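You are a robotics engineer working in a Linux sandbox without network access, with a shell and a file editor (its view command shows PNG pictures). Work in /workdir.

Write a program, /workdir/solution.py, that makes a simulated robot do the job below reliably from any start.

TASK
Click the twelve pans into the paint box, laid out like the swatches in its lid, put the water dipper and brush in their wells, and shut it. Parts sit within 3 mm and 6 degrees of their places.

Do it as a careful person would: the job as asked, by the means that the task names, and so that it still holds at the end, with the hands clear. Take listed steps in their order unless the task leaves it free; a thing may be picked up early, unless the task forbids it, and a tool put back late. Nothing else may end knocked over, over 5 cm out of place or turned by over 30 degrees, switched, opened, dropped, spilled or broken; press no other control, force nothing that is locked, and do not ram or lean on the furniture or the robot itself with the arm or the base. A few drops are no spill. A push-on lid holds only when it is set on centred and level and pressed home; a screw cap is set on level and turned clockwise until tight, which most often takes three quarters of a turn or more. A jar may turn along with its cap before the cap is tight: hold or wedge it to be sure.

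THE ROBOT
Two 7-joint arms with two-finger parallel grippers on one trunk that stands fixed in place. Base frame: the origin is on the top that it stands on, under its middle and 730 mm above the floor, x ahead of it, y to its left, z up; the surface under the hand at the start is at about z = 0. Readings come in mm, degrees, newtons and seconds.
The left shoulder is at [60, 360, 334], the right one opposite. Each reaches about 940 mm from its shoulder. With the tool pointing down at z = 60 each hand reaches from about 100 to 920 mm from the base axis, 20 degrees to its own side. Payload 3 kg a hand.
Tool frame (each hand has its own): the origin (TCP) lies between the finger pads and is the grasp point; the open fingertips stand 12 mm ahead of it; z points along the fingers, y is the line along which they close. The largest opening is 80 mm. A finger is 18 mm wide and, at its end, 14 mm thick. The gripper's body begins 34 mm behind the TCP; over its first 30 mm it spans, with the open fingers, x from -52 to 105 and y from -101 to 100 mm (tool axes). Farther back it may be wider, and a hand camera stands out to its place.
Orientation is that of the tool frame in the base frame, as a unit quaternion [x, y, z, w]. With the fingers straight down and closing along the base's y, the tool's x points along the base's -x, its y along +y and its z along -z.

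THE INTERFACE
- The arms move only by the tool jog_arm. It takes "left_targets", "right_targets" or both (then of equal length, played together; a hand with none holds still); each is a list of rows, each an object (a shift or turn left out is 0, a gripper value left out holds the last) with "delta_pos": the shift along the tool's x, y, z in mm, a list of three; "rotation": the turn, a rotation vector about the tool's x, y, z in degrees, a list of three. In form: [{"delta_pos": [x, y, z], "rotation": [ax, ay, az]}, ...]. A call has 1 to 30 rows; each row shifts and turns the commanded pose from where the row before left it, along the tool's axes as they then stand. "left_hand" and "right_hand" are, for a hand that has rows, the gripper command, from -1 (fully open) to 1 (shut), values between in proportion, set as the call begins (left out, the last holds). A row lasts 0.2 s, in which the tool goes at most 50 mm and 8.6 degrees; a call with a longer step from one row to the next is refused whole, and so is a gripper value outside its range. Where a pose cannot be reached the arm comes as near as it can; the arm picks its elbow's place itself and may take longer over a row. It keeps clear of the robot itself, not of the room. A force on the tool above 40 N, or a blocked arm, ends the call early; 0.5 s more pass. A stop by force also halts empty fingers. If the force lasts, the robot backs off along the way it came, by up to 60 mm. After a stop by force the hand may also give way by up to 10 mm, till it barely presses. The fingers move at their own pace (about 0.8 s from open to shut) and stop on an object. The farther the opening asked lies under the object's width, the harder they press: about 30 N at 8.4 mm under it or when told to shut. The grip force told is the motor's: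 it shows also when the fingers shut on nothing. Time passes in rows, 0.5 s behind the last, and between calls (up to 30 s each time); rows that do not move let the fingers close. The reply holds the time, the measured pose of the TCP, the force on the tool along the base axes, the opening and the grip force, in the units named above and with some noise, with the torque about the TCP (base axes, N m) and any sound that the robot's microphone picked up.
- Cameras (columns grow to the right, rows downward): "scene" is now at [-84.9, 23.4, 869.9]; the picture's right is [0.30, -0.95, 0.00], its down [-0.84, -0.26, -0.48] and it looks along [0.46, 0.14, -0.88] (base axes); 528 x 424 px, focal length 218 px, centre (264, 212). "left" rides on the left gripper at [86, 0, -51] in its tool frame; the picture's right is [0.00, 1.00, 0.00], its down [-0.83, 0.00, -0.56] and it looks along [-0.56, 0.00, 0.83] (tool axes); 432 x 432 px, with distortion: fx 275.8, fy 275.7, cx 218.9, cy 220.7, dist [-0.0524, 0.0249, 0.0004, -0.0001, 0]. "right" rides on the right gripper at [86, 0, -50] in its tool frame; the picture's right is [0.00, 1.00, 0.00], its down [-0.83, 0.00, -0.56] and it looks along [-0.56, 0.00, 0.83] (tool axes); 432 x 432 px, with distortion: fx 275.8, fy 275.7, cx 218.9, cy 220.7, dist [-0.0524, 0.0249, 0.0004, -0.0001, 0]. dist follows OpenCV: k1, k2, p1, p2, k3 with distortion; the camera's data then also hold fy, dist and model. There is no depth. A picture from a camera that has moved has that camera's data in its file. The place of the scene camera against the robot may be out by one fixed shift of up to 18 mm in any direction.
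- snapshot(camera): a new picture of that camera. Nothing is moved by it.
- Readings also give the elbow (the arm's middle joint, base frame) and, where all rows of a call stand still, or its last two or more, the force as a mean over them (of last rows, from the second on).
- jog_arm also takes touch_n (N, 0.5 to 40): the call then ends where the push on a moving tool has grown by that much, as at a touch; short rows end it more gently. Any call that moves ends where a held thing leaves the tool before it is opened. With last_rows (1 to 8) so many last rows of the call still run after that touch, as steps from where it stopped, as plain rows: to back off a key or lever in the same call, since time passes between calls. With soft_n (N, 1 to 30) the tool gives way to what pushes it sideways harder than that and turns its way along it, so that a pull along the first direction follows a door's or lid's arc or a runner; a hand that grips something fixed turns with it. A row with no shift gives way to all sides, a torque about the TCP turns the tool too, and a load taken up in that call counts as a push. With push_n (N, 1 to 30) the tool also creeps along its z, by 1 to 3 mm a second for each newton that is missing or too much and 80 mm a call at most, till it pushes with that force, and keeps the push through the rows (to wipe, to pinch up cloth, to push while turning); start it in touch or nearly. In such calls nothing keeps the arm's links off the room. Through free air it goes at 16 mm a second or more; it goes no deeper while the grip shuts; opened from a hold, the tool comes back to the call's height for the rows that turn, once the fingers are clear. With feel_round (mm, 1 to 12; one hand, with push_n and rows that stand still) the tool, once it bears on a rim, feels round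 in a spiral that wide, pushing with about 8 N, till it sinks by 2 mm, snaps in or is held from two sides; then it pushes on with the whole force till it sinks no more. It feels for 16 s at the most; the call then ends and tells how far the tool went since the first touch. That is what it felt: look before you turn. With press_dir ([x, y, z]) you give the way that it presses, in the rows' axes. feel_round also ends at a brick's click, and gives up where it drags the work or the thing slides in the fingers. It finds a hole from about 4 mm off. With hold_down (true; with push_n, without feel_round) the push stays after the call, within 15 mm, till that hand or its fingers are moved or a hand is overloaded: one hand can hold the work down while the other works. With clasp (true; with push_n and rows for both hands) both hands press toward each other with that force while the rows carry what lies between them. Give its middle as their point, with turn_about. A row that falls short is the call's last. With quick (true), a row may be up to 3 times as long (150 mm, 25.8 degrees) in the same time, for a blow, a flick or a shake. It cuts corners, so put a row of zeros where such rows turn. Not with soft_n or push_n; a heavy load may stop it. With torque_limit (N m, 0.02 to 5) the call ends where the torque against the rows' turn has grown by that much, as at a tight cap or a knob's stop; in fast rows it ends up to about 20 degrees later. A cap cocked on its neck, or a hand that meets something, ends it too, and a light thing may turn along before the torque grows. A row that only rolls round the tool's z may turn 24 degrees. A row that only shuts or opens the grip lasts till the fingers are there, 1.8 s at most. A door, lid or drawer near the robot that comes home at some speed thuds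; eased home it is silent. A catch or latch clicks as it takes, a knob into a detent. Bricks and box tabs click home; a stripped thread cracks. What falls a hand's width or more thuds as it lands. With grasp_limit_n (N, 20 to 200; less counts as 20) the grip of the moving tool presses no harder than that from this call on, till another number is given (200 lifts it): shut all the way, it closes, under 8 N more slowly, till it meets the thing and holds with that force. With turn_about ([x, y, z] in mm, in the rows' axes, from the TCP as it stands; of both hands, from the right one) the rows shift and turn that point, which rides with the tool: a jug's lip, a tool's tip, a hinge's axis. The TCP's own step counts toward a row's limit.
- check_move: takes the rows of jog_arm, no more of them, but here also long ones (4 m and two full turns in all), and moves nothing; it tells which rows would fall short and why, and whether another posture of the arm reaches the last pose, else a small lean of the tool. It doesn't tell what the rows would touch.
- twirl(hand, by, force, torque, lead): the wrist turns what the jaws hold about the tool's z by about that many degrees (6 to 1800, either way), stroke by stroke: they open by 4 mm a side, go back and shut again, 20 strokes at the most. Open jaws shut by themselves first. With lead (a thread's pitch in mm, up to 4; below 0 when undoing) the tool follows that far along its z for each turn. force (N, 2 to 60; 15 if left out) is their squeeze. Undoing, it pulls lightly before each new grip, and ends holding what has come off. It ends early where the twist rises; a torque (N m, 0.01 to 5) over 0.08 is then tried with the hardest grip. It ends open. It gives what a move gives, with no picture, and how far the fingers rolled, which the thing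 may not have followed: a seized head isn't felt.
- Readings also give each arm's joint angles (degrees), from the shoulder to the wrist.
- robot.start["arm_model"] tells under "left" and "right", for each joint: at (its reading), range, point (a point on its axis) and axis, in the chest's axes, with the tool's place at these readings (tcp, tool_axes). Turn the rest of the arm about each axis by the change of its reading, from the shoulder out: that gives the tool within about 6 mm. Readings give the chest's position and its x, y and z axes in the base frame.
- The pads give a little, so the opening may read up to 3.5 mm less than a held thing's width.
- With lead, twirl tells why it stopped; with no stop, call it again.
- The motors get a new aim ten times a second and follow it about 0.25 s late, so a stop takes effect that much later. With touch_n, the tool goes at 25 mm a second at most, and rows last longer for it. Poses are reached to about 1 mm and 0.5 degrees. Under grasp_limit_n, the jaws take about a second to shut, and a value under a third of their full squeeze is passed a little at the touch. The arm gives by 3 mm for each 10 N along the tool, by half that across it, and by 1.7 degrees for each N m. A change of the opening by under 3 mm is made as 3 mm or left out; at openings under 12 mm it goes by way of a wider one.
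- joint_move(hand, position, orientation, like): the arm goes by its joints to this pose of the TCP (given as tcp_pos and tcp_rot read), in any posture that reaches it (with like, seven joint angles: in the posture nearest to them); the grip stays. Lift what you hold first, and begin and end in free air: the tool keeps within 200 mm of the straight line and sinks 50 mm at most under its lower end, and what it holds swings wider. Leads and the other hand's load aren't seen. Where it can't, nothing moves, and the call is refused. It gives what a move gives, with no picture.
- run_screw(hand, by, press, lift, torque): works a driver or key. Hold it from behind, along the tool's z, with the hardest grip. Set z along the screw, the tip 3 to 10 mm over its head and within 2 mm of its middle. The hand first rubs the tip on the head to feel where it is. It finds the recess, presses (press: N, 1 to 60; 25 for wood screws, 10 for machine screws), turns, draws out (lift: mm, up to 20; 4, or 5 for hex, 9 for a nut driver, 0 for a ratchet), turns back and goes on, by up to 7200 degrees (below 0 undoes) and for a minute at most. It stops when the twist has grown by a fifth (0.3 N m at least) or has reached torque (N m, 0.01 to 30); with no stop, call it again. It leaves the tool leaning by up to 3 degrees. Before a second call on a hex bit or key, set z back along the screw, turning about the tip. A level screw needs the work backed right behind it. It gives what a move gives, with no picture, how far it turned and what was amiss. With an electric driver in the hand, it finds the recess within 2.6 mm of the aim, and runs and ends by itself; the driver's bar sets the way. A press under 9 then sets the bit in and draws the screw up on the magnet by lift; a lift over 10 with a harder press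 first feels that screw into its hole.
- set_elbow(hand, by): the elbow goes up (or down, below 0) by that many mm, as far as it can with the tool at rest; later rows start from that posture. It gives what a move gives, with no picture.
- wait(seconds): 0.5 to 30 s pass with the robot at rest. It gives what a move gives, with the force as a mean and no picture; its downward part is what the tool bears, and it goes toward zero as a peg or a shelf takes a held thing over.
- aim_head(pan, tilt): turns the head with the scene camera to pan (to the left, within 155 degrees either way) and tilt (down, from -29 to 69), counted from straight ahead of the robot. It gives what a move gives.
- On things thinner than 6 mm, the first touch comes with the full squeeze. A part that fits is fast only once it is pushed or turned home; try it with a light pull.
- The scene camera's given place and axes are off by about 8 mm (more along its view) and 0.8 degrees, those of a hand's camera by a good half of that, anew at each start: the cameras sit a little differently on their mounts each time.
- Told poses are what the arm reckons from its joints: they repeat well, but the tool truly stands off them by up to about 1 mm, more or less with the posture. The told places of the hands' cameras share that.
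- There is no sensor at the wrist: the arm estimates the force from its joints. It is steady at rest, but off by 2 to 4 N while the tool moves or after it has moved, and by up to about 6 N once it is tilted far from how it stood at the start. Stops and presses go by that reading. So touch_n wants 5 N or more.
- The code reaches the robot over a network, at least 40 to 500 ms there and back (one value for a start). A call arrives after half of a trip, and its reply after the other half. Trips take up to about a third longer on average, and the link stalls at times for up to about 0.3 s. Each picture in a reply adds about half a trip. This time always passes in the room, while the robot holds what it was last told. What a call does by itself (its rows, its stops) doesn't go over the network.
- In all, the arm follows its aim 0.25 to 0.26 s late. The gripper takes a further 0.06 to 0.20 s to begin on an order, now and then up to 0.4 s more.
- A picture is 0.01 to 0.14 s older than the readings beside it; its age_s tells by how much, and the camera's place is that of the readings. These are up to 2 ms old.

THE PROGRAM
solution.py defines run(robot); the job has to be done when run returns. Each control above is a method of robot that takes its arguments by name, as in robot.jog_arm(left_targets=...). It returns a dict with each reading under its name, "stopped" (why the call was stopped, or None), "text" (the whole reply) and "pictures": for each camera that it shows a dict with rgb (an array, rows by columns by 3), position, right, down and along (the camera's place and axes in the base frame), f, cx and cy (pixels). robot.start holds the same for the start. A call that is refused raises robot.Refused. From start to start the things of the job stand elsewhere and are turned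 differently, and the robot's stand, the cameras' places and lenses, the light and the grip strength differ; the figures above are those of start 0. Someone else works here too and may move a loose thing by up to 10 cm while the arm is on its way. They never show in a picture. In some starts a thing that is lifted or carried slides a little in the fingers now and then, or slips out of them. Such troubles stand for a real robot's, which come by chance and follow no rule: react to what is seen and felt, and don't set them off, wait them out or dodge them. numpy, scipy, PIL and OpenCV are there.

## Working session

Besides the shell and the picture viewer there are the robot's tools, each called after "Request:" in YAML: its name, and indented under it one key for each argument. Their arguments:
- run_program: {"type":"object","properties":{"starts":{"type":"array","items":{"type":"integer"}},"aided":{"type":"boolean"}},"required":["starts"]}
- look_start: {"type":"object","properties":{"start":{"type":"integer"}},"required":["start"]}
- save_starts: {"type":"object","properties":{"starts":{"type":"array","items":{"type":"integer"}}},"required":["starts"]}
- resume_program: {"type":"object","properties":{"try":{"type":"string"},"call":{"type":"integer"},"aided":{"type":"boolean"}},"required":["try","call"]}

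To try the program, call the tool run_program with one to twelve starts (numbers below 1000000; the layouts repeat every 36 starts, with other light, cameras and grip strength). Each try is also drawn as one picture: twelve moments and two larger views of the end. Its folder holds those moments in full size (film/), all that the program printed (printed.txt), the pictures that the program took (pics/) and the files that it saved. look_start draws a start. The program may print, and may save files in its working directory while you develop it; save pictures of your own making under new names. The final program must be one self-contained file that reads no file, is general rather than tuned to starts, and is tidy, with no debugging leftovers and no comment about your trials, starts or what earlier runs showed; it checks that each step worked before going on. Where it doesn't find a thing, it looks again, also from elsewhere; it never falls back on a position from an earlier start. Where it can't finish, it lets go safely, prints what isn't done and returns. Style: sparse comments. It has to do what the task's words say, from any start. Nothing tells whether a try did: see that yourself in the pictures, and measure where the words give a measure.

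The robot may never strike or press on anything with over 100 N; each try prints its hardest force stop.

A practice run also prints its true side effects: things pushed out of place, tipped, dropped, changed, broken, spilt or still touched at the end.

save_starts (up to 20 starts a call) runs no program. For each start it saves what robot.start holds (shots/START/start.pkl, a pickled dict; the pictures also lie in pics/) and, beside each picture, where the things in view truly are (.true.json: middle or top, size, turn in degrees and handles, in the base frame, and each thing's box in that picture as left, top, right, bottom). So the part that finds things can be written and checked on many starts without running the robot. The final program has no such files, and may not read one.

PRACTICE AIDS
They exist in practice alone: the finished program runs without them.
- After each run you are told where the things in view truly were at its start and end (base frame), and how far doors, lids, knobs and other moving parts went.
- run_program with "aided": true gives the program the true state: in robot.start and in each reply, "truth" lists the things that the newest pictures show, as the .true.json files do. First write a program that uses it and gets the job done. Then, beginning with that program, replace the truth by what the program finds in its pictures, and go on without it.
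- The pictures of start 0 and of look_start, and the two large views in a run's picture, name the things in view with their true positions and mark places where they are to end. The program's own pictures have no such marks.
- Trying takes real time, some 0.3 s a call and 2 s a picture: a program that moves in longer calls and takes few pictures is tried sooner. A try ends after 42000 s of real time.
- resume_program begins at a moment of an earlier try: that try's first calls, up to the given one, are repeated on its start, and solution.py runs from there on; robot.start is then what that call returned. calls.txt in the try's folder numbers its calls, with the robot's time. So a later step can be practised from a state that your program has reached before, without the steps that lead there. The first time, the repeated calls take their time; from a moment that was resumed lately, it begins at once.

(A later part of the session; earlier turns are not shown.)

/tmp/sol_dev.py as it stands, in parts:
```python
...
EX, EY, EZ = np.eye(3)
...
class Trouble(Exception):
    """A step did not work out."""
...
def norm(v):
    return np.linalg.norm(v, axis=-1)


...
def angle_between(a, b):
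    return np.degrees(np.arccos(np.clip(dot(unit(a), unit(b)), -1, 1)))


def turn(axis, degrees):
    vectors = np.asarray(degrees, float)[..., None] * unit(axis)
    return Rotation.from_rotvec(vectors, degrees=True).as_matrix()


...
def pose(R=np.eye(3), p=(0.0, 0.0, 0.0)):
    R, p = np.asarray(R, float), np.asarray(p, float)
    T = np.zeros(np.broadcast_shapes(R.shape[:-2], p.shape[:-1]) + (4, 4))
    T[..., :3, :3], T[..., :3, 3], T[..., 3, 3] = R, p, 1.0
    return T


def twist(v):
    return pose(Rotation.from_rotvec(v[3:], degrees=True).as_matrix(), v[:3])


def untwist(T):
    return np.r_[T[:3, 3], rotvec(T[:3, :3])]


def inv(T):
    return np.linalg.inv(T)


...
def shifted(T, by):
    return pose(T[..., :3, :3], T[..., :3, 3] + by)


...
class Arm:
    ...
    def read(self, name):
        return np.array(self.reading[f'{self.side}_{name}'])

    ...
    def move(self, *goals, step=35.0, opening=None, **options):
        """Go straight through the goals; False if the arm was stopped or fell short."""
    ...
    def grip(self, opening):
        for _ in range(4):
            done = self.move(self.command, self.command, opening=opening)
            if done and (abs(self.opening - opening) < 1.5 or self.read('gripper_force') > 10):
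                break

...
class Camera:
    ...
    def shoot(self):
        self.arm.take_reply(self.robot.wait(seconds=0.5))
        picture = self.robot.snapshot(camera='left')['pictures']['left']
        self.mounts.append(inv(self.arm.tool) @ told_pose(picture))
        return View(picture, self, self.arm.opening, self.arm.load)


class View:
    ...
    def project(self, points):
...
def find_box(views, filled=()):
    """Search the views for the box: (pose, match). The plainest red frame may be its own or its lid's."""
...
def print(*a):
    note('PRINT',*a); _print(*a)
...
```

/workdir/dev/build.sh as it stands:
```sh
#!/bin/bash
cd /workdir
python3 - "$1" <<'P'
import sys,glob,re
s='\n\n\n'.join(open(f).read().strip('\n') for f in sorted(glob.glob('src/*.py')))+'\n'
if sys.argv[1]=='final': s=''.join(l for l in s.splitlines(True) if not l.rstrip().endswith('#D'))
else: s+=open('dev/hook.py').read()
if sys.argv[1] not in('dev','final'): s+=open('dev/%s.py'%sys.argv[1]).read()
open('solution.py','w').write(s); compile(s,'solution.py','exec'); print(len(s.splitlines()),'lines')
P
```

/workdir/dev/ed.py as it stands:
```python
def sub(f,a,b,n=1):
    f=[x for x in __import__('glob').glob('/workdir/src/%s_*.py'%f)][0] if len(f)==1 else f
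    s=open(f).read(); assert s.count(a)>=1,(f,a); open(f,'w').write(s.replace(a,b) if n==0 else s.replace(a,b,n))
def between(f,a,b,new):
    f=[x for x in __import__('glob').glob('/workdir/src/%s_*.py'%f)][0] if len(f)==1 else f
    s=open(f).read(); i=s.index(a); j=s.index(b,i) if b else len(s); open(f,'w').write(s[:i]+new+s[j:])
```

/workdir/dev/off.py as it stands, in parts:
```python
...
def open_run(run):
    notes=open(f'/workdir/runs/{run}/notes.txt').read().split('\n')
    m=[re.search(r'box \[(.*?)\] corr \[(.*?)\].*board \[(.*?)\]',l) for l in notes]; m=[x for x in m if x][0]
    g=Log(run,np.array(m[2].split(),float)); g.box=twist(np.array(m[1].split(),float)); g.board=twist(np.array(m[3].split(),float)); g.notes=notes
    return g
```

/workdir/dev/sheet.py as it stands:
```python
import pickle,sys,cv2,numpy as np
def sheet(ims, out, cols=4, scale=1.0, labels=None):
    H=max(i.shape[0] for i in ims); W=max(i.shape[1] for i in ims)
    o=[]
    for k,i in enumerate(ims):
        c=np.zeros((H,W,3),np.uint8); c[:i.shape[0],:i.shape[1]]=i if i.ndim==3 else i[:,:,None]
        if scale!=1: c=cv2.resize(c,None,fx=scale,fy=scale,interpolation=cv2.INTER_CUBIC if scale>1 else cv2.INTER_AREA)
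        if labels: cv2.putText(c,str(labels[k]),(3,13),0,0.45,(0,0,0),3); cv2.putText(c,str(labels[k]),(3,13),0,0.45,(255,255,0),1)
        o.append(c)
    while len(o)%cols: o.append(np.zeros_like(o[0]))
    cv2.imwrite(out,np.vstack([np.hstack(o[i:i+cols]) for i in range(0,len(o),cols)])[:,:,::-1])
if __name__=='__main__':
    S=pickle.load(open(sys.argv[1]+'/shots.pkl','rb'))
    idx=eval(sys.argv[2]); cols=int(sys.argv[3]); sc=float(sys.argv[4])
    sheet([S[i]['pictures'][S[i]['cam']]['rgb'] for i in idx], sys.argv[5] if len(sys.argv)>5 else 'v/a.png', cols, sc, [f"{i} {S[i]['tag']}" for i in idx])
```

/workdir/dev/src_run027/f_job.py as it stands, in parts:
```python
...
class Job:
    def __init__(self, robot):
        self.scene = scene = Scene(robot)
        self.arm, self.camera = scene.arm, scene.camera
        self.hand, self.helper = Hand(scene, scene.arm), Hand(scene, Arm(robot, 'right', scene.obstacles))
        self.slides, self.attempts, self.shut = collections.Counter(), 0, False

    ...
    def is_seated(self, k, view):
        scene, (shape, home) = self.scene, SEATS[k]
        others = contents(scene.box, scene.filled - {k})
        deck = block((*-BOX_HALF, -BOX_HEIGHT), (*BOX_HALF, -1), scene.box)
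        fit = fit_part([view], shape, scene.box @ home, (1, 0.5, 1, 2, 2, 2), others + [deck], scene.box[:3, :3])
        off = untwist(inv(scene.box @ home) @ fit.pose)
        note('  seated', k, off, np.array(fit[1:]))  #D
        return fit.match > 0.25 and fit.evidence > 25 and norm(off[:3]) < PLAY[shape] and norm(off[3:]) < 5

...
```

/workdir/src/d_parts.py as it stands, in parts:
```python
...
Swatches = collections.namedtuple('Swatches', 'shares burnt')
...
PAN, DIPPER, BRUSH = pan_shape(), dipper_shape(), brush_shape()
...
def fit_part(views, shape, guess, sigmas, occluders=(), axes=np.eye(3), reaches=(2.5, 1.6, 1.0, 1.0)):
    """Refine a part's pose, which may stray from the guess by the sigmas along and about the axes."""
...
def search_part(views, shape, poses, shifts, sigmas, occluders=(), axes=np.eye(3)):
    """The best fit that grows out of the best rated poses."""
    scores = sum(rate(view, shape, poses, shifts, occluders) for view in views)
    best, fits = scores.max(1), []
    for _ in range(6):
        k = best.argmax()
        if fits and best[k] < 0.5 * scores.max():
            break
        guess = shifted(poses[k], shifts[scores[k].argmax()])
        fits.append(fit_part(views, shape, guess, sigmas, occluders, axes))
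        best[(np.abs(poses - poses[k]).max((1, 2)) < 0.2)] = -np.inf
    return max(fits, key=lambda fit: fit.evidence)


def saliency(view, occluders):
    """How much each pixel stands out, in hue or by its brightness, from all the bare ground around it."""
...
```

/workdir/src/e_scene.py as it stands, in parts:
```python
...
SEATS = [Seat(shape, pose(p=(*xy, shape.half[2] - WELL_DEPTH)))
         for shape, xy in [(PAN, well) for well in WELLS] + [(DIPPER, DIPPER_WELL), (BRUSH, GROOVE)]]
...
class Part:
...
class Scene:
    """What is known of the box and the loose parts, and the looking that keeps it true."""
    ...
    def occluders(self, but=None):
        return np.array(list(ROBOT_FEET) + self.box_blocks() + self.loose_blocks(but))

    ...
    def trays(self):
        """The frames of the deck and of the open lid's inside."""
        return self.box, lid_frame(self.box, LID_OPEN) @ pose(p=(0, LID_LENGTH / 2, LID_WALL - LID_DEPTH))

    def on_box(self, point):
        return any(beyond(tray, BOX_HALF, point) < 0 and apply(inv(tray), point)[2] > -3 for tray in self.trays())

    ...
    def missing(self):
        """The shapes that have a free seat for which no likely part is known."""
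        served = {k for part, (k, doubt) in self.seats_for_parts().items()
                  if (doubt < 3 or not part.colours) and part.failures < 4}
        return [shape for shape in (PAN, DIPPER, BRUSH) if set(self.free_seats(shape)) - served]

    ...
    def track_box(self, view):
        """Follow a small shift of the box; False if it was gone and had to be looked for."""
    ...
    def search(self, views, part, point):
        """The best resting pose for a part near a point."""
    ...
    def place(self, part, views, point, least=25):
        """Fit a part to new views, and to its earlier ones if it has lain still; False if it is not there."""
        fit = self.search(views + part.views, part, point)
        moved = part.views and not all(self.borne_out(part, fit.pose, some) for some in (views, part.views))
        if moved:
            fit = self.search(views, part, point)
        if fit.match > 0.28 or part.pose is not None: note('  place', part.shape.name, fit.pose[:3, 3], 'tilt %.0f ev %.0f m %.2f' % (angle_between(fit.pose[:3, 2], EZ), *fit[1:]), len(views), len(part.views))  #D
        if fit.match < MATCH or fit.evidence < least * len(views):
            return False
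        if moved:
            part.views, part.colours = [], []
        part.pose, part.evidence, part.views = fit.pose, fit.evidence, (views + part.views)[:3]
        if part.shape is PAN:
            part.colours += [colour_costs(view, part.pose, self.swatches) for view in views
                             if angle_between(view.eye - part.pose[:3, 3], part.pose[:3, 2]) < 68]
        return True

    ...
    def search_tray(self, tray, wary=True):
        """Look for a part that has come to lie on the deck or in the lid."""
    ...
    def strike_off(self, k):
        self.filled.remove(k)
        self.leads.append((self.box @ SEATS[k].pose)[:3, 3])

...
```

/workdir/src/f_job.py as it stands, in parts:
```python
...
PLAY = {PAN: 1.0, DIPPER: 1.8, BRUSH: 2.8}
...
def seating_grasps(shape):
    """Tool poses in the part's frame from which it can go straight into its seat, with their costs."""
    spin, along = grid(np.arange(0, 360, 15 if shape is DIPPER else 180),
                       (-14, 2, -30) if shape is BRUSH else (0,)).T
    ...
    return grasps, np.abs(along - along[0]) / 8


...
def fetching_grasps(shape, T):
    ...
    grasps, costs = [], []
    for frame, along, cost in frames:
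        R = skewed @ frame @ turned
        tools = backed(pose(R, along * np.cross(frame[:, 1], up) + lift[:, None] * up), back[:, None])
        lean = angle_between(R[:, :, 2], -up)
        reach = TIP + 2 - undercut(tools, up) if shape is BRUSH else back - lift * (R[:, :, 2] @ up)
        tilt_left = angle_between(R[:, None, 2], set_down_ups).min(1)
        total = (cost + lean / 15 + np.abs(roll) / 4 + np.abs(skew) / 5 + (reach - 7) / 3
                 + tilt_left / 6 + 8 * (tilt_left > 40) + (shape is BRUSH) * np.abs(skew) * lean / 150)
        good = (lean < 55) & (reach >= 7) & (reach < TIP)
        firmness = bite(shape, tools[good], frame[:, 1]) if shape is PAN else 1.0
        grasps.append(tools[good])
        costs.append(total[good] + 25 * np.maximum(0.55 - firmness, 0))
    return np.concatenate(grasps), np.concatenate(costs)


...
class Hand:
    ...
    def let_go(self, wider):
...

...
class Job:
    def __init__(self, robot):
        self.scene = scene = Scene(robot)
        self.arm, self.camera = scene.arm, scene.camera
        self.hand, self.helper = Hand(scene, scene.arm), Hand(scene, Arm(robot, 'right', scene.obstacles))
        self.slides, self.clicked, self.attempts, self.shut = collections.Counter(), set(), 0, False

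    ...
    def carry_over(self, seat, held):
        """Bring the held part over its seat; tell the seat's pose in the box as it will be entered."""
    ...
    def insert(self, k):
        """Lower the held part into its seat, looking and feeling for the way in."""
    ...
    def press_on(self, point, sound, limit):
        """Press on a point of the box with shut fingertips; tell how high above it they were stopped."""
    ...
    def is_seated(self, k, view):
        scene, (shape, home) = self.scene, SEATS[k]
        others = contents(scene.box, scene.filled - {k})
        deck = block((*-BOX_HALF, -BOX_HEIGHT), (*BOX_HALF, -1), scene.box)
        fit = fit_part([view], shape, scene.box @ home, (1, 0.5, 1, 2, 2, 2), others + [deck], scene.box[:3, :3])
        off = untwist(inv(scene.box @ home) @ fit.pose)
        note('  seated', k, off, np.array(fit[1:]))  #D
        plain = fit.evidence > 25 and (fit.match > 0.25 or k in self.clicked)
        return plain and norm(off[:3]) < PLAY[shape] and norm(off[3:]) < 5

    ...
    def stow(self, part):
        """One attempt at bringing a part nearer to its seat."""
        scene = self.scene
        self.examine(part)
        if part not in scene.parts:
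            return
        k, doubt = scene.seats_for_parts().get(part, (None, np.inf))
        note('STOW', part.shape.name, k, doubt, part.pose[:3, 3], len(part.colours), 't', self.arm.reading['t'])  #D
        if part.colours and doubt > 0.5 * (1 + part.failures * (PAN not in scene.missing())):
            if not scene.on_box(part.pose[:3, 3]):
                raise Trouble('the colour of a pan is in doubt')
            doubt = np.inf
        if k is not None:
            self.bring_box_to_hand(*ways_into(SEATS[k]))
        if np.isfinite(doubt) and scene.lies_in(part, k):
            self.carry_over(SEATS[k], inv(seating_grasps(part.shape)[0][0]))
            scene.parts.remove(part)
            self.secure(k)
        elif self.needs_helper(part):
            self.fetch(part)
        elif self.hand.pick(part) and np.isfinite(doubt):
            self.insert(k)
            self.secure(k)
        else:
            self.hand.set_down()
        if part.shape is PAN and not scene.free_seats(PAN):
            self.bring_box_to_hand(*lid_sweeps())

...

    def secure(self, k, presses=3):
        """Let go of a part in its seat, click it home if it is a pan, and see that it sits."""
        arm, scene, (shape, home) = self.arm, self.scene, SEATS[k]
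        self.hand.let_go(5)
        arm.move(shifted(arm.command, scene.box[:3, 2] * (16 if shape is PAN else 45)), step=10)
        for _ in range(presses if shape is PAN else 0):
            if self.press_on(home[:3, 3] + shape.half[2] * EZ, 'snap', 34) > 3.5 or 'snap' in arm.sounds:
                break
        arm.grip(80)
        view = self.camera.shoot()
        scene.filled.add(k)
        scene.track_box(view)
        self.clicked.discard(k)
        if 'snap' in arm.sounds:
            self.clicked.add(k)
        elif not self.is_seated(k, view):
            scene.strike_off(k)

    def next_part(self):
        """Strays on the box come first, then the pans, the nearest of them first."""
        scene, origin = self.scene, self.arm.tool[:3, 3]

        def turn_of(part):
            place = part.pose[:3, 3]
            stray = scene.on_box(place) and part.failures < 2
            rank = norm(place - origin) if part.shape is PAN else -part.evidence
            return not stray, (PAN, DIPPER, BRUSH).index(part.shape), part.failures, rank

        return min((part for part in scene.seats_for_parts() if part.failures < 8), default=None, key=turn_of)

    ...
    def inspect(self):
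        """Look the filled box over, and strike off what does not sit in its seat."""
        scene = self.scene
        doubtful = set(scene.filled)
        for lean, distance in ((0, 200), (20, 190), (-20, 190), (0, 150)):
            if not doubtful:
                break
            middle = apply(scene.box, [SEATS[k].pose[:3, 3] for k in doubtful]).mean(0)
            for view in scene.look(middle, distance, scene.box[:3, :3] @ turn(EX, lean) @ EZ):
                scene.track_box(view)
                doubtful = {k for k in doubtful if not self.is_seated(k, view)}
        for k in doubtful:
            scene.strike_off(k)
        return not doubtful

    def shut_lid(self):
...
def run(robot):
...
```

```bash
cd /workdir && python3 - <<'E'
import sys; sys.path.insert(0,'dev')
from ed import *
sub('f',"        self.slides, self.clicked, self.attempts, self.shut = collections.Counter(), set(), 0, False","        self.slides, self.attempts, self.shut = collections.Counter(), 0, False")
sub('f',"""        plain = fit.evidence > 25 and (fit.match > 0.25 or k in self.clicked)
        return plain and norm(off[:3]) < PLAY[shape] and norm(off[3:]) < 5""","        return fit.match > 0.25 and fit.evidence > 25 and norm(off[:3]) < PLAY[shape] and norm(off[3:]) < 5")
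between('f','    def secure(self','    def next_part(','''    def secure(self, k, presses=3):
        """Let go of a part in its seat, click it home if it is a pan, and hear, feel or see that it sits."""
        arm, scene, (shape, home) = self.arm, self.scene, SEATS[k]
        self.hand.let_go(5)
        arm.move(shifted(arm.command, scene.box[:3, 2] * (16 if shape is PAN else 45)), step=10)
        height = np.inf
        for _ in range(presses if shape is PAN else 0):
            height = self.press_on(home[:3, 3] + shape.half[2] * EZ, 'snap', 34)
            if height > 3.5 or 'snap' in arm.sounds:
                break
        arm.grip(80)
        view = self.camera.shoot()
        scene.filled.add(k)
        scene.track_box(view)
        if not (self.is_seated(k, view) or 'snap' in arm.sounds or abs(height) < 0.9):
            scene.strike_off(k)

    def revisit(self, k):
        """Secure a part that lies in its seat already."""
        self.carry_over(SEATS[k], inv(seating_grasps(SEATS[k].shape)[0][0]))
        self.secure(k)

''')
sub('f',"""            self.carry_over(SEATS[k], inv(seating_grasps(part.shape)[0][0]))
            scene.parts.remove(part)
            self.secure(k)
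""","""            self.revisit(k)
            scene.parts.remove(part)
""")
sub('f','''        """Look the filled box over, and strike off what does not sit in its seat."""
        scene = self.scene
        doubtful = set(scene.filled)
''','''        """Look the filled box over; False if something turns out not to sit in its seat."""
        scene = self.scene
        doubtful = set(scene.filled)
''')
sub('f',"""        for k in doubtful:
            scene.strike_off(k)
        return not doubtful
""","""        for k in doubtful:
            self.revisit(k)
        return doubtful <= scene.filled
""")
sub('f',"""                 + tilt_left / 6 + 8 * (tilt_left > 40) + (shape is BRUSH) * np.abs(skew) * lean / 150)""",
"""                 + tilt_left / 6 + 8 * (tilt_left > 40) + 12 * (tilt_left > 118)
                 + (shape is BRUSH) * np.abs(skew) * lean / 150)""")
E
grep -n "def stow" -A32 src/f_job.py
```

```text
376:    def stow(self, part):
377-        """One attempt at bringing a part nearer to its seat."""
378-        scene = self.scene
379-        self.examine(part)
380-        if part not in scene.parts:
381-            return
382-        k, doubt = scene.seats_for_parts().get(part, (None, np.inf))
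383-        note('STOW', part.shape.name, k, doubt, part.pose[:3, 3], len(part.colours), 't', self.arm.reading['t'])  #D
384-        if part.colours and doubt > 0.5 * (1 + part.failures * (PAN not in scene.missing())):
385-            if not scene.on_box(part.pose[:3, 3]):
386-                raise Trouble('the colour of a pan is in doubt')
387-            doubt = np.inf
388-        if k is not None:
389-            self.bring_box_to_hand(*ways_into(SEATS[k]))
390-        if np.isfinite(doubt) and scene.lies_in(part, k):
391-            self.revisit(k)
392-            scene.parts.remove(part)
393-        elif self.needs_helper(part):
394-            self.fetch(part)
395-        elif self.hand.pick(part) and np.isfinite(doubt):
396-            self.insert(k)
397-            self.secure(k)
398-        else:
399-            self.hand.set_down()
400-        if part.shape is PAN and not scene.free_seats(PAN):
401-            self.bring_box_to_hand(*lid_sweeps())
402-
403-    def needs_helper(self, part):
404-        """Whether the right hand is much better placed for a part; room is made for a stubborn one."""
405-        effort = self.hand.effort(part)
406-        if effort < DETOUR + OTHER_ARM:
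407-            return False
408-        stubborn = part.failures > 0 if np.isinf(effort) else part.failures > 1 and not part.freed
```

```bash
cd /workdir && nproc && cat > dev/flip_eval.py <<'E'
import sys; sys.path.insert(0,'/workdir/dev')
import off
from plan_all import *
off.note=lambda *a:None
def go(run):
    try: g=open_run(run)
    except Exception: return
    sc=Scene(g.robot); sc.box=g.box; sc.board=g.board; out=[]
    for n,l in enumerate(g.notes):
        m=re.match(r'\[(\d+)\] STOW pan (\S+) \S+ \[(.*?)\]',l)
        if not m: continue
        at=np.array(m[3].split(),float)
        if sc.on_box(at): continue
        tl=[int(re.search(r'tilt (\d+)',x)[1]) for x in g.notes[max(n-14,0):n] if 'place pan ['+m[3]+']' in x]
        v=g.view(max(j for j in g.snaps if j<=int(m[1])))
        f=sc.search([v],Part(PAN),at); t=angle_between(f.pose[:3,2],EZ)
        o=fit_part([v],PAN,f.pose@pose(turn(EY,180)),(3,3,0.4,0.1,0.1,5),sc.occluders())
        if m[2]=='10' or (tl and (tl[-1]>100 or abs(t-tl[-1])>30)) or o.evidence>f.evidence-15:
            out.append('%s [%s] k%s log %s now %.0f ev %.0f m %.2f | flipped ev %.0f m %.2f'%(run[9:],m[1],m[2],tl[-1:],t,f.evidence,f.match,o.evidence,o.match))
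    return out
if __name__=='__main__':
    from multiprocessing import Pool
    with Pool(3) as p:
        for o in p.imap(go,sys.argv[1:]):
            for x in o or []: print(x,flush=True)
E
OMP_NUM_THREADS=1 python3 dev/flip_eval.py $(ls runs | grep -E '^(02[056]|031)_')
```

```text
2
100 [51] k10 log [0] now 0 ev 109 m 0.88 | flipped ev 58 m 0.82
100 [420] k8 log [90] now 90 ev 63 m 0.73 | flipped ev 54 m 0.38
101 [347] k10 log [0] now 0 ev 106 m 0.87 | flipped ev 57 m 0.81
102 [462] k10 log [0] now 0 ev 107 m 0.87 | flipped ev 58 m 0.81
102 [483] k10 log [0] now 0 ev 108 m 0.87 | flipped ev 58 m 0.81
103 [390] k10 log [0] now 0 ev 101 m 0.83 | flipped ev 57 m 0.81
103 [411] k10 log [0] now 0 ev 103 m 0.85 | flipped ev 57 m 0.80
105 [451] k10 log [0] now 0 ev 99 m 0.82 | flipped ev 57 m 0.80
107 [380] k10 log [0] now 0 ev 108 m 0.88 | flipped ev 58 m 0.81
107 [401] k10 log [0] now 0 ev 108 m 0.87 | flipped ev 58 m 0.81
108 [335] k10 log [0] now 0 ev 109 m 0.88 | flipped ev 58 m 0.81
108 [460] k4 log [90] now 90 ev 50 m 0.73 | flipped ev 50 m 0.73
108 [558] k4 log [90] now 90 ev 73 m 0.55 | flipped ev 62 m 0.71
109 [376] k10 log [0] now 0 ev 108 m 0.88 | flipped ev 58 m 0.81
128 [381] k10 log [0] now 0 ev 106 m 0.86 | flipped ev 57 m 0.81
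128 [401] k10 log [0] now 0 ev 106 m 0.86 | flipped ev 57 m 0.80
98 [433] k10 log [0] now 0 ev 104 m 0.86 | flipped ev 57 m 0.81
98 [454] k10 log [0] now 0 ev 105 m 0.85 | flipped ev 57 m 0.80
104 [379] k10 log [0] now 0 ev 106 m 0.87 | flipped ev 58 m 0.81
104 [401] k10 log [0] now 0 ev 106 m 0.86 | flipped ev 57 m 0.81
106 [380] k10 log [0] now 0 ev 109 m 0.88 | flipped ev 58 m 0.81
110 [424] k10 log [0] now 0 ev 107 m 0.87 | flipped ev 58 m 0.81
110 [446] k10 log [0] now 0 ev 107 m 0.86 | flipped ev 58 m 0.81
111 [348] k10 log [90] now 90 ev 73 m 0.48 | flipped ev 60 m 0.75
111 [370] k10 log [0] now 0 ev 108 m 0.87 | flipped ev 68 m 0.81
112 [401] k10 log [0] now 0 ev 107 m 0.87 | flipped ev 58 m 0.81
112 [420] k10 log [0] now 0 ev 107 m 0.87 | flipped ev 58 m 0.81
113 [342] k4 log [90] now 44 ev 37 m 0.47 | flipped ev 58 m 0.78
113 [435] k10 log [0] now 0 ev 107 m 0.87 | flipped ev 58 m 0.81
114 [337] k10 log [0] now 0 ev 102 m 0.84 | flipped ev 57 m 0.81
115 [295] k10 log [22] now 16 ev 109 m 0.87 | flipped ev 60 m 0.80
115 [316] k10 log [0] now 0 ev 107 m 0.87 | flipped ev 58 m 0.81
116 [445] k10 log [0] now 0 ev 108 m 0.88 | flipped ev 58 m 0.81
117 [442] k10 log [22] now 22 ev 109 m 0.87 | flipped ev 59 m 0.80
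117 [463] k10 log [0] now 0 ev 109 m 0.87 | flipped ev 59 m 0.81
118 [467] k10 log [0] now 0 ev 105 m 0.86 | flipped ev 57 m 0.81
118 [487] k10 log [0] now 0 ev 105 m 0.86 | flipped ev 57 m 0.80
119 [52] k10 log [0] now 0 ev 107 m 0.87 | flipped ev 58 m 0.81
119 [596] k6 log [90] now 90 ev 51 m 0.74 | flipped ev 51 m 0.74
119 [625] k6 log [90] now 90 ev 62 m 0.76 | flipped ev 65 m 0.55
119 [649] k6 log [180] now 180 ev 61 m 0.74 | flipped ev 39 m 0.49
119 [676] k6 log [90] now 90 ev 64 m 0.71 | flipped ev 63 m 0.47
132 [536] k10 log [180] now 180 ev 53 m 0.76 | flipped ev 38 m 0.47
132 [558] k10 log [90] now 167 ev 40 m 0.33 | flipped ev 22 m 0.23
132 [582] k10 log [180] now 180 ev 54 m 0.65 | flipped ev 44 m 0.47
132 [605] k10 log [0] now 0 ev 78 m 0.51 | flipped ev 54 m 0.61
134 [434] k10 log [0] now 0 ev 108 m 0.87 | flipped ev 58 m 0.81
134 [458] k10 log [0] now 0 ev 108 m 0.87 | flipped ev 58 m 0.81
135 [502] k10 log [0] now 0 ev 109 m 0.88 | flipped ev 58 m 0.81
136 [265] k10 log [0] now 0 ev 105 m 0.86 | flipped ev 57 m 0.81
136 [452] k8 log [90] now 90 ev 57 m 0.61 | flipped ev 53 m 0.43
137 [412] k3 log [180] now 180 ev 58 m 0.82 | flipped ev 41 m 0.49
137 [436] k3 log [0] now 180 ev 68 m 0.82 | flipped ev 40 m 0.49
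137 [552] k10 log [0] now 0 ev 109 m 0.88 | flipped ev 58 m 0.82
137 [741] k3 log [180] now 180 ev 69 m 0.81 | flipped ev 44 m 0.49
137 [750] k3 log [180] now 180 ev 60 m 0.75 | flipped ev 36 m 0.47
137 [758] k3 log [180] now 180 ev 49 m 0.43 | flipped ev 34 m 0.34
137 [846] k3 log [180] now 180 ev 65 m 0.81 | flipped ev 54 m 0.50
137 [855] k3 log [180] now 180 ev 69 m 0.79 | flipped ev 38 m 0.50
137 [863] k3 log [180] now 180 ev 63 m 0.77 | flipped ev 45 m 0.48
137 [871] k3 log [180] now 180 ev 67 m 0.80 | flipped ev 42 m 0.51
138 [438] k10 log [0] now 0 ev 107 m 0.87 | flipped ev 57 m 0.81
138 [459] k10 log [0] now 0 ev 105 m 0.86 | flipped ev 57 m 0.81
```

```bash
cd /workdir && ls dev; python3 - <<'E'
import sys; sys.path.insert(0,'dev')
from ed import *
sub('d','''    """The best fit that grows out of the best rated poses."""''','''    """The best fit that grows out of the best rated poses, or out of that one turned over."""''')
sub('d',"""    return max(fits, key=lambda fit: fit.evidence)


def saliency""","""    overturned = max(fits, key=lambda fit: fit.evidence).pose @ pose(turn(EY, 180))
    return max(*fits, fit_part(views, shape, overturned, sigmas, occluders, axes), key=lambda fit: fit.evidence)


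def saliency""")
sub('e',"""        if moved:
            part.views, part.colours = [], []
        part.pose, part.evidence, part.views = fit.pose, fit.evidence, (views + part.views)[:3]
""","""        if moved or part.views and angle_between(fit.pose[:3, 2], part.pose[:3, 2]) > 60:
            part.colours = []
        part.pose, part.evidence, part.views = fit.pose, fit.evidence, (views if moved else views + part.views)[:3]
""")
sub('f',"""        if part.colours and doubt > 0.5 * (1 + part.failures * (PAN not in scene.missing())):
""","""        sole_choice = PAN not in scene.missing() or part.failures > 3
        if part.colours and doubt > 0.5 * (1 + part.failures * sole_choice):
""")
E
sed -n 1,40p dev/tray_eval.py 2>/dev/null
```

```text
base.py
build.sh
cal_eval.py
calls.py
cam.py
collect.py
dragtest.py
ed.py
exp_lid.py
expo.py
fault.py
flip_eval.py
gain_eval.py
geo.py
held.py
hook.py
lg.py
lidgap.py
lidmap.py
lidtest.py
lint.py
nt.sh
off.py
plan_all.py
plan_all2.py
pr.sh
pv.py
rep.py
seatmap.py
sheet.py
solution_run027.py
spots_eval.py
src_run020
src_run027
sw_burnt.py
sw_views.py
why.py
```

```bash
cd /workdir && python3 - <<'E'
import sys; sys.path.insert(0,'dev')
from ed import *
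sub('f',"""            if not scene.on_box(part.pose[:3, 3]):
                raise Trouble('the colour""","""            if part.pose[2, 2] > 0.5 and not scene.on_box(part.pose[:3, 3]):
                raise Trouble('the colour""")
E
cat > dev/tray_eval.py <<'E'
import sys; sys.path.insert(0,'/workdir/dev')
import off
from plan_all import *
def go(run):
    g=open_run(run); sc=Scene(g.robot); sc.box=g.box; sc.board=g.board; out=[]; done=0
    hi=int(re.match(r'\[(\d+)\]',[l for l in g.notes if 'corr' in l][0])[1]); sc.swatches=Swatches(np.ones((12,3)),np.zeros((12,3),bool))
    for l in g.notes:
        m=re.match(r'\[(\d+)\]\s+(seated (\d+)|track box \[(.*?)\] (\S+)|tray (.*))',l)
        if not m: continue
        if m[3]: sc.filled.add(int(m[3]))
        elif m[4]:
            if float(m[5])>0.3: sc.box=sc.box@twist(np.array(m[4].split(),float))
        elif done<2:
            done+=1
            V=[g.view(j) for j in [j for j in g.snaps if j<=int(m[1])][-3:]]
            tray=min(sc.trays(),key=lambda t:sum(norm(v.project(t[:3,3])-216) for v in V))
            sc.look_round=lambda *a:V; sc.missing=lambda:[PAN]; sc.parts=[]
            off.note=lambda *a:a[0]=='tray' and out.append('   now '+' '.join(a[1:4]))
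            out.append(f'{run} [{m[1]}] was '+';'.join(m[6].split(';')[:3]))
            sc.search_tray(tray); out.append('   found %s'%[p.pose[:3,3].round() for p in sc.parts])
    return out
if __name__=='__main__':
    from multiprocessing import Pool
    with Pool(2) as p:
        for o in p.imap(go,sys.argv[1:]): print('\n'.join(o),flush=True)
E
OMP_NUM_THREADS=1 timeout 570 python3 dev/tray_eval.py $(grep -l "\] tray" runs/02[456]*/notes.txt runs/031_start137/notes.txt | cut -d/ -f2 | tail -6)
```

```text
024_start92 [115] was [510. 165.  11.] 75 0.09; [531. 165.  11.] 70 0.09; [490. 166.  11.] 67 0.17
   now [515. 165.  11.] 76 0.07; [495.  30.  17.] 74 0.39; [534. 106.  22.] 73 0.41;
   found []
024_start92 [127] was [625.  25.  23.] 67 0.22; [504.  25.  22.] 65 0.18; [603.  25.  23.] 63 0.19
   now [625.  25.  23.] 69 0.22; [504.  25.  22.] 66 0.19; [603.  25.  23.] 63 0.20;
   found []
025_start103 [116] was [572. 160.  47.] 38 0.40; [572. 160.  47.] 37 0.38; [532.  55.  35.] 25 0.21
   now [534.  54.  22.] 68 0.53; [490. 153.  22.] 64 0.23; [490. 153.  22.] 64 0.23;
   found []
025_start103 [127] was [628.  18.  29.] 52 0.24; [520.  17.  29.] 52 0.22; [521.  17.  29.] 47 0.20
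   now [530.  22.  25.] 56 0.12; [520.  22.  25.] 49 0.11; [543.  22.  25.] 47 0.08;
   found []
025_start105 [623] was [506. 157.  27.] 121 0.54; [506. 157.  27.] 117 0.53; [524. 161.  33.] 107 0.38
   now [434. 141.  26.] 151 0.56; [433. 139.  29.] 147 0.54; [434. 140.  29.] 128 0.50;
   found []
025_start105 [634] was [472. 116.  24.] 90 0.24; [479. 118.  25.] 88 0.21; [436. 108.  24.] 84 0.20
   now [472. 116.  25.] 91 0.24; [479. 117.  25.] 87 0.21; [436. 108.  24.] 84 0.20;
   found []
025_start108 [768] was [525. 160.  23.] 219 0.74; [516. 215.  20.] 207 0.80; [438. 163.  23.] 195 0.74
   now [497. 202.  20.] 242 0.89; [497. 202.  20.] 242 0.89; [516. 215.  19.] 232 0.92;
   found [array([497., 202.,  20.]), array([516., 215.,  19.]), array([458., 176.,  21.]), array([536., 228.,  18.]), array([438., 163.,  22.])]
025_start108 [777] was [423. 189.  21.] 57 0.18; [403. 223.  34.] 54 0.37; [403. 223.  34.] 52 0.38
   now [458. 176.  21.] 212 0.74; [497. 202.  19.] 182 0.76; [536. 228.  18.] 169 0.69;
   found [array([458., 176.,  21.]), array([497., 202.,  19.]), array([536., 228.,  18.]), array([516., 215.,  19.]), array([438., 164.,  23.])]
026_start116 [203] was [411. 112.  26.] 219 0.72; [411. 112.  26.] 218 0.72; [435.  55.  23.] 83 0.48
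   now [411. 112.  26.] 219 0.72; [411. 112.  26.] 218 0.72; [435.  55.  22.] 83 0.48;
   found [array([411., 112.,  26.])]
031_start137 [482] was [510. 106.  27.] 258 0.77; [510. 106.  27.] 230 0.77; [481.  56.  25.] 164 0.72
   now [510. 106.  27.] 259 0.77; [510. 106.  27.] 230 0.77; [411. 105.  24.] 223 0.83;
   found [array([510., 106.,  27.]), array([411., 105.,  24.]), array([411.,  56.,  24.]), array([458., 106.,  24.]), array([481.,  56.,  24.]), array([435.,  56.,  24.])]
031_start137 [830] was [458. 106.  25.] 216 0.75; [505.  56.  28.] 104 0.57; [460. 102.  30.] 91 0.25
   now [458. 106.  24.] 235 0.77; [481.  56.  24.] 232 0.90; [481.  56.  24.] 232 0.90;
   found [array([458., 106.,  24.]), array([481.,  56.,  24.]), array([505.,  56.,  24.]), array([434.,  56.,  24.]), array([505., 106.,  24.]), array([481., 106.,  24.]), array([411.,  56.,  24.]), array([435., 106.,  24.]), array([411., 106.,  24.]), array([528., 106.,  24.]), array([528.,  56.,  24.])]
```

```bash
cd /workdir && dev/nt.sh 031_start137 815 846 170; grep -n "def clearance" -A28 src/a_geometry.py; head -30 dev/plan_all.py; grep "seated" runs/031_start137/notes.txt | head -3
```

```text
[820]   place dipper [187.07 -87.76  16.31] tilt 0 ev 238 m 0.55 1 3
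[820]   place brush [667.67 -80.35  13.77] tilt 0 ev 297 m 0.62 1 3
[820]   place pan [233.49  58.08  14.84] tilt 180 ev 352 m 0.80 3 3
[830] tray [458. 106.  25.] 216 0.75; [505.  56.  28.] 104 0.57; [460. 102.  30.] 91 0.25; [526. 101.  32.] 81 0.40; [503. 101.  32.] 81 0.38;
[830]   place pan [526.61  55.43  27.61] tilt 12 ev 77 m 0.50 2 0
[830]   place pan [528.19  55.83  24.04] tilt 0 ev 13 m 0.36 2 0
[842] tray [394.  23.  29.] 52 0.23; [496.  22.  30.] 50 0.15; [514.  24.  24.] 49 0.26; [505.  25.  24.] 38 0.23; [413.  23.  25.] 38 0.14;
[846]   place pan [233.78  58.17  14.93] tilt 180 ev 256 m 0.86 1 3
[846] STOW pan 3 2.20 [233.78  58.17  14.93] 1 t 1097.60
[846] PRINT Trying again: the colour of a pan is in doubt.
143:def clearance(bodies, obstacles, far=30.0):
144-    """The least gap, by separating axes, between each body (n, k, 5, 3) and the obstacles."""
145-    rough = distance_to(bodies[:, :, 3], obstacles) - norm(bodies[:, :, 4])[..., None]
146-    n, k, m = np.nonzero(rough < far)
147-    a, b = bodies[n, k], obstacles[m]
148-    crossed = np.cross(a[:, :3, None], b[:, None, :3]).reshape(-1, 9, 3) + 1e-6 * EZ
149-    axes = np.concatenate([a[:, :3], b[:, :3], unit(crossed)], axis=1)
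150-    gap = np.abs(dot(axes, (a[:, 3] - b[:, 3])[:, None]))
151-    for side in (a, b):
152-        gap -= dot(np.abs(axes @ np.swapaxes(side[:, :3], 1, 2)), side[:, None, 4])
153-    least = np.full(len(bodies), far)
154-    np.minimum.at(least, n, gap.max(1))
155-    return least
156-
157-
158-def hidden(eye, points, blocks, margin=0.0):
159-    """Whether the blocks stand between the eye and each point."""
160-    if len(blocks) == 0:
161-        return np.zeros(points.shape[:-1], bool)
162-    blocks = np.asarray(blocks)
163-    start = np.einsum('nk,njk->nj', eye - blocks[:, 3], blocks[:, :3])
164-    way = np.einsum('...k,njk->...nj', points - eye, blocks[:, :3]) + 1e-9
165-    reach = (blocks[:, 4] + margin) / np.abs(way)
166-    enter, leave = (-start / way - reach).max(-1), (-start / way + reach).min(-1)
167-    return ((enter < leave) & (enter < 1) & (leave > 0)).any(-1)
168-
169-
170-def finger_blocks(opening):
171-    pieces = ((9.0, 0.0, 14.0, -5.0, TIP), (10.0, 0.0, 21.0, -17.0, -5.0),
import sys,time,json; sys.path.insert(0,'/workdir/dev')
from off import *
def truth_scene(s):
    st=pickle.load(open(f'/workdir/shots/{s}/start.pkl','rb')); tr={}
    for f in glob.glob(f'/workdir/shots/{s}/**/*.true.json',recursive=True):
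        j=json.load(open(f))
        for t in (j if isinstance(j,list) else j.get('things',j.get('truth'))): tr[t['name']]=t
    sc=Scene(FakeRobot(st)); b=tr['paint box']
    def bad(c): return sum(((np.abs(np.array(t['centre'][:2])-c)<BOARD_HALF).all())!=(t['foot_top_z'][0]>4) for n,t in tr.items() if ('pan' in n or 'dip' in n or 'brush' in n) and t['tilt']<3)+abs(c[0]-b['centre'][0])/1000
    sc.board=pose(p=(*min(grid((450,500,550),(10,60)),key=bad),8))
    sc.box=pose(turn(EX,-b['tilt'])@turn(EZ,b['yaw']),np.array(b['centre'])+7*EZ)
    for n,t in tr.items():
        sh=PAN if 'pan' in n else DIPPER if 'dipper' in n else BRUSH if 'brush' in n else None
        if sh:
            p=Part(sh); R=turn(EZ,t['yaw']); p.name=n; p.tilt=t['tilt']
            if t['tilt']>80: R=R@turn(EY,90)
            elif t['tilt']>3: R=turn(EX,-t['tilt'])@R
            p.pose=pose(R,(*t['centre'][:2],t['foot_top_z'][0]+sh.depth(R))); sc.parts.append(p)
    return sc
if __name__=='__main__':
  for s in range(36):
    sc=truth_scene(s); arm=sc.arm; out=[]; t0=time.time(); n=len(sc.parts)
    for p in sorted(sc.parts,key=lambda p:((PAN,DIPPER,BRUSH).index(p.shape),norm(p.pose[:3,3]-sc.box[:3,3]))):
        G,O,C,D=grasp_options(p); sizes,so=np.unique(O,return_inverse=True); B=np.array([hand_blocks(x) for x in sizes])[so]; goals=p.pose@G
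        r=next(arm.choices(np.stack([backed(goals,HOVER),goals],1),C,B,sc.obstacles(p),1.0),None)
        if r is None and Hand(sc,Arm(sc.arm.robot,'right',sc.obstacles)).can_reach(p): out.append('RIGHT '+p.name[:6])
        elif r is None: out.append('NONE %s %s t%d'%(p.name[:6],p.pose[:2,3],p.tilt))
        elif not D[r[0]]: out.append('f' if C[r[0]]<39 else '%s %s t%d c%.0f l%.0f'%(p.name[:6],p.pose[:2,3],p.tilt,C[r[0]]-30,angle_between(goals[r[0]][:3,2],-EZ)))
        sc.parts.remove(p)
    ways=grid((-45, 45, -75, 75), (0, 180), (30, 20), (0, -15, 15, -30, 30)); paths=np.array([lid_sweep(sc.box,*w) for w in ways])
[982]   seated 12 [-0.2   0.38  0.2  -0.8  -1.78  0.06] [68.06  0.56]
[1092]   seated 13 [-0.11  0.12  0.76 -0.01 -0.71  0.41] [96.9   0.42]
[1095]   seated 0 [-0.03 -0.06 -0.28 -0.25 -0.25  0.06] [64.15  0.79]
```

```bash
cd /workdir && python3 - <<'E'
s=open('dev/tray_eval.py').read()
s=s.replace("""        if not m: continue
""","""        k0=re.search(r'STOW \\w+ (\\d+)',l); last=int(k0[1]) if k0 else locals().get('last')
        if '  top ' in l: sc.filled.add(last)
        if not m: continue
""")
s=s.replace("            tray=min(","            b,mm=find_box(V,sc.filled); out.append('   box %s %.2f'%(untwist(inv(sc.box)@b),mm)); sc.box=b if mm>0.6 else sc.box\n            tray=min(")
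open('dev/tray_eval.py','w').write(s)
E
OMP_NUM_THREADS=1 timeout 575 python3 dev/tray_eval.py 024_start92 025_start103 025_start105 025_start108 031_start137
```

```text
   box [-0.15  0.38  0.04 -0.16 -0.09 -0.07] 0.96
024_start92 [115] was [510. 165.  11.] 75 0.09; [531. 165.  11.] 70 0.09; [490. 166.  11.] 67 0.17
   now [640. 152.  17.] 72 0.10; [517. 165.  12.] 70 0.08; [627. 105.  27.] 68 0.23;
   found []
   box [ 0.6  -0.13  0.21  0.11  0.07 -0.01] 0.93
024_start92 [127] was [625.  25.  23.] 67 0.22; [504.  25.  22.] 65 0.18; [603.  25.  23.] 63 0.19
   now [603.  25.  23.] 63 0.18; [625.  26.  23.] 54 0.17; [594.  25.  24.] 52 0.18;
   found []
   box [-0.42 -1.15  0.19 -0.39  0.04 -0.  ] 0.96
025_start103 [116] was [572. 160.  47.] 38 0.40; [572. 160.  47.] 37 0.38; [532.  55.  35.] 25 0.21
   now [490. 153.  23.] 64 0.23; [606. 152.  23.] 58 0.20; [488. 164.  14.] 56 0.09;
   found []
   box [-1.15  1.51 -0.54  0.14  0.42 -0.1 ] 0.94
025_start103 [127] was [628.  18.  29.] 52 0.24; [520.  17.  29.] 52 0.22; [521.  17.  29.] 47 0.20
   now [530.  22.  25.] 54 0.14; [541.  22.  25.] 52 0.16; [621.  22.  25.] 46 0.23;
   found []
   box [ 0.27  0.17 -0.03 -0.13 -0.15  0.06] 0.93
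025_start105 [623] was [506. 157.  27.] 121 0.54; [506. 157.  27.] 117 0.53; [524. 161.  33.] 107 0.38
   now [434. 141.  27.] 156 0.65; [433. 139.  29.] 147 0.54; [506. 157.  27.] 131 0.61;
   found []
   box [-0.17  0.54  0.33 -0.11  0.01  0.09] 0.77
025_start105 [634] was [472. 116.  24.] 90 0.24; [479. 118.  25.] 88 0.21; [436. 108.  24.] 84 0.20
   now [472. 116.  24.] 87 0.23; [478. 117.  24.] 87 0.20; [452. 111.  24.] 84 0.25;
   found []
   box [ 50.67 -84.64   0.29   1.38   0.36   0.15] 0.91
025_start108 [768] was [525. 160.  23.] 219 0.74; [516. 215.  20.] 207 0.80; [438. 163.  23.] 195 0.74
   now [536. 228.  20.] 177 0.71; [441. 163.  25.] 111 0.51; [439. 165.  25.] 101 0.26;
   found []
   box [-0.35  0.16 -0.43 -0.1  -0.03 -0.02] 0.89
025_start108 [777] was [423. 189.  21.] 57 0.18; [403. 223.  34.] 54 0.37; [403. 223.  34.] 52 0.38
   now [403. 223.  37.] 61 0.23; [541. 271.  18.] 59 0.17; [537. 268.  19.] 59 0.16;
   found []
   box [-0.24  0.06  0.08 -0.14  0.07  0.05] 0.91
031_start137 [482] was [510. 106.  27.] 258 0.77; [510. 106.  27.] 230 0.77; [481.  56.  25.] 164 0.72
   now [510. 106.  28.] 256 0.77; [510. 106.  27.] 230 0.77; [411. 105.  26.] 168 0.65;
   found [array([510., 106.,  27.])]
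   box [ 0.33 -0.29  0.32  0.23 -0.11 -0.07] 0.95
031_start137 [830] was [458. 106.  25.] 216 0.75; [505.  56.  28.] 104 0.57; [460. 102.  30.] 91 0.25
   now [506. 105.  27.] 115 0.34; [484.  56.  28.] 109 0.40; [505.  56.  26.] 103 0.47;
   found []
```

```bash
cd /workdir && dev/build.sh final && python3 dev/lint.py; dev/build.sh dev
```

```text
1962 lines
unused top: ['run']
undefined y top
undefined i top
undefined x top
undefined well top
undefined shape top
undefined xy top
longest 116
2020 lines
```

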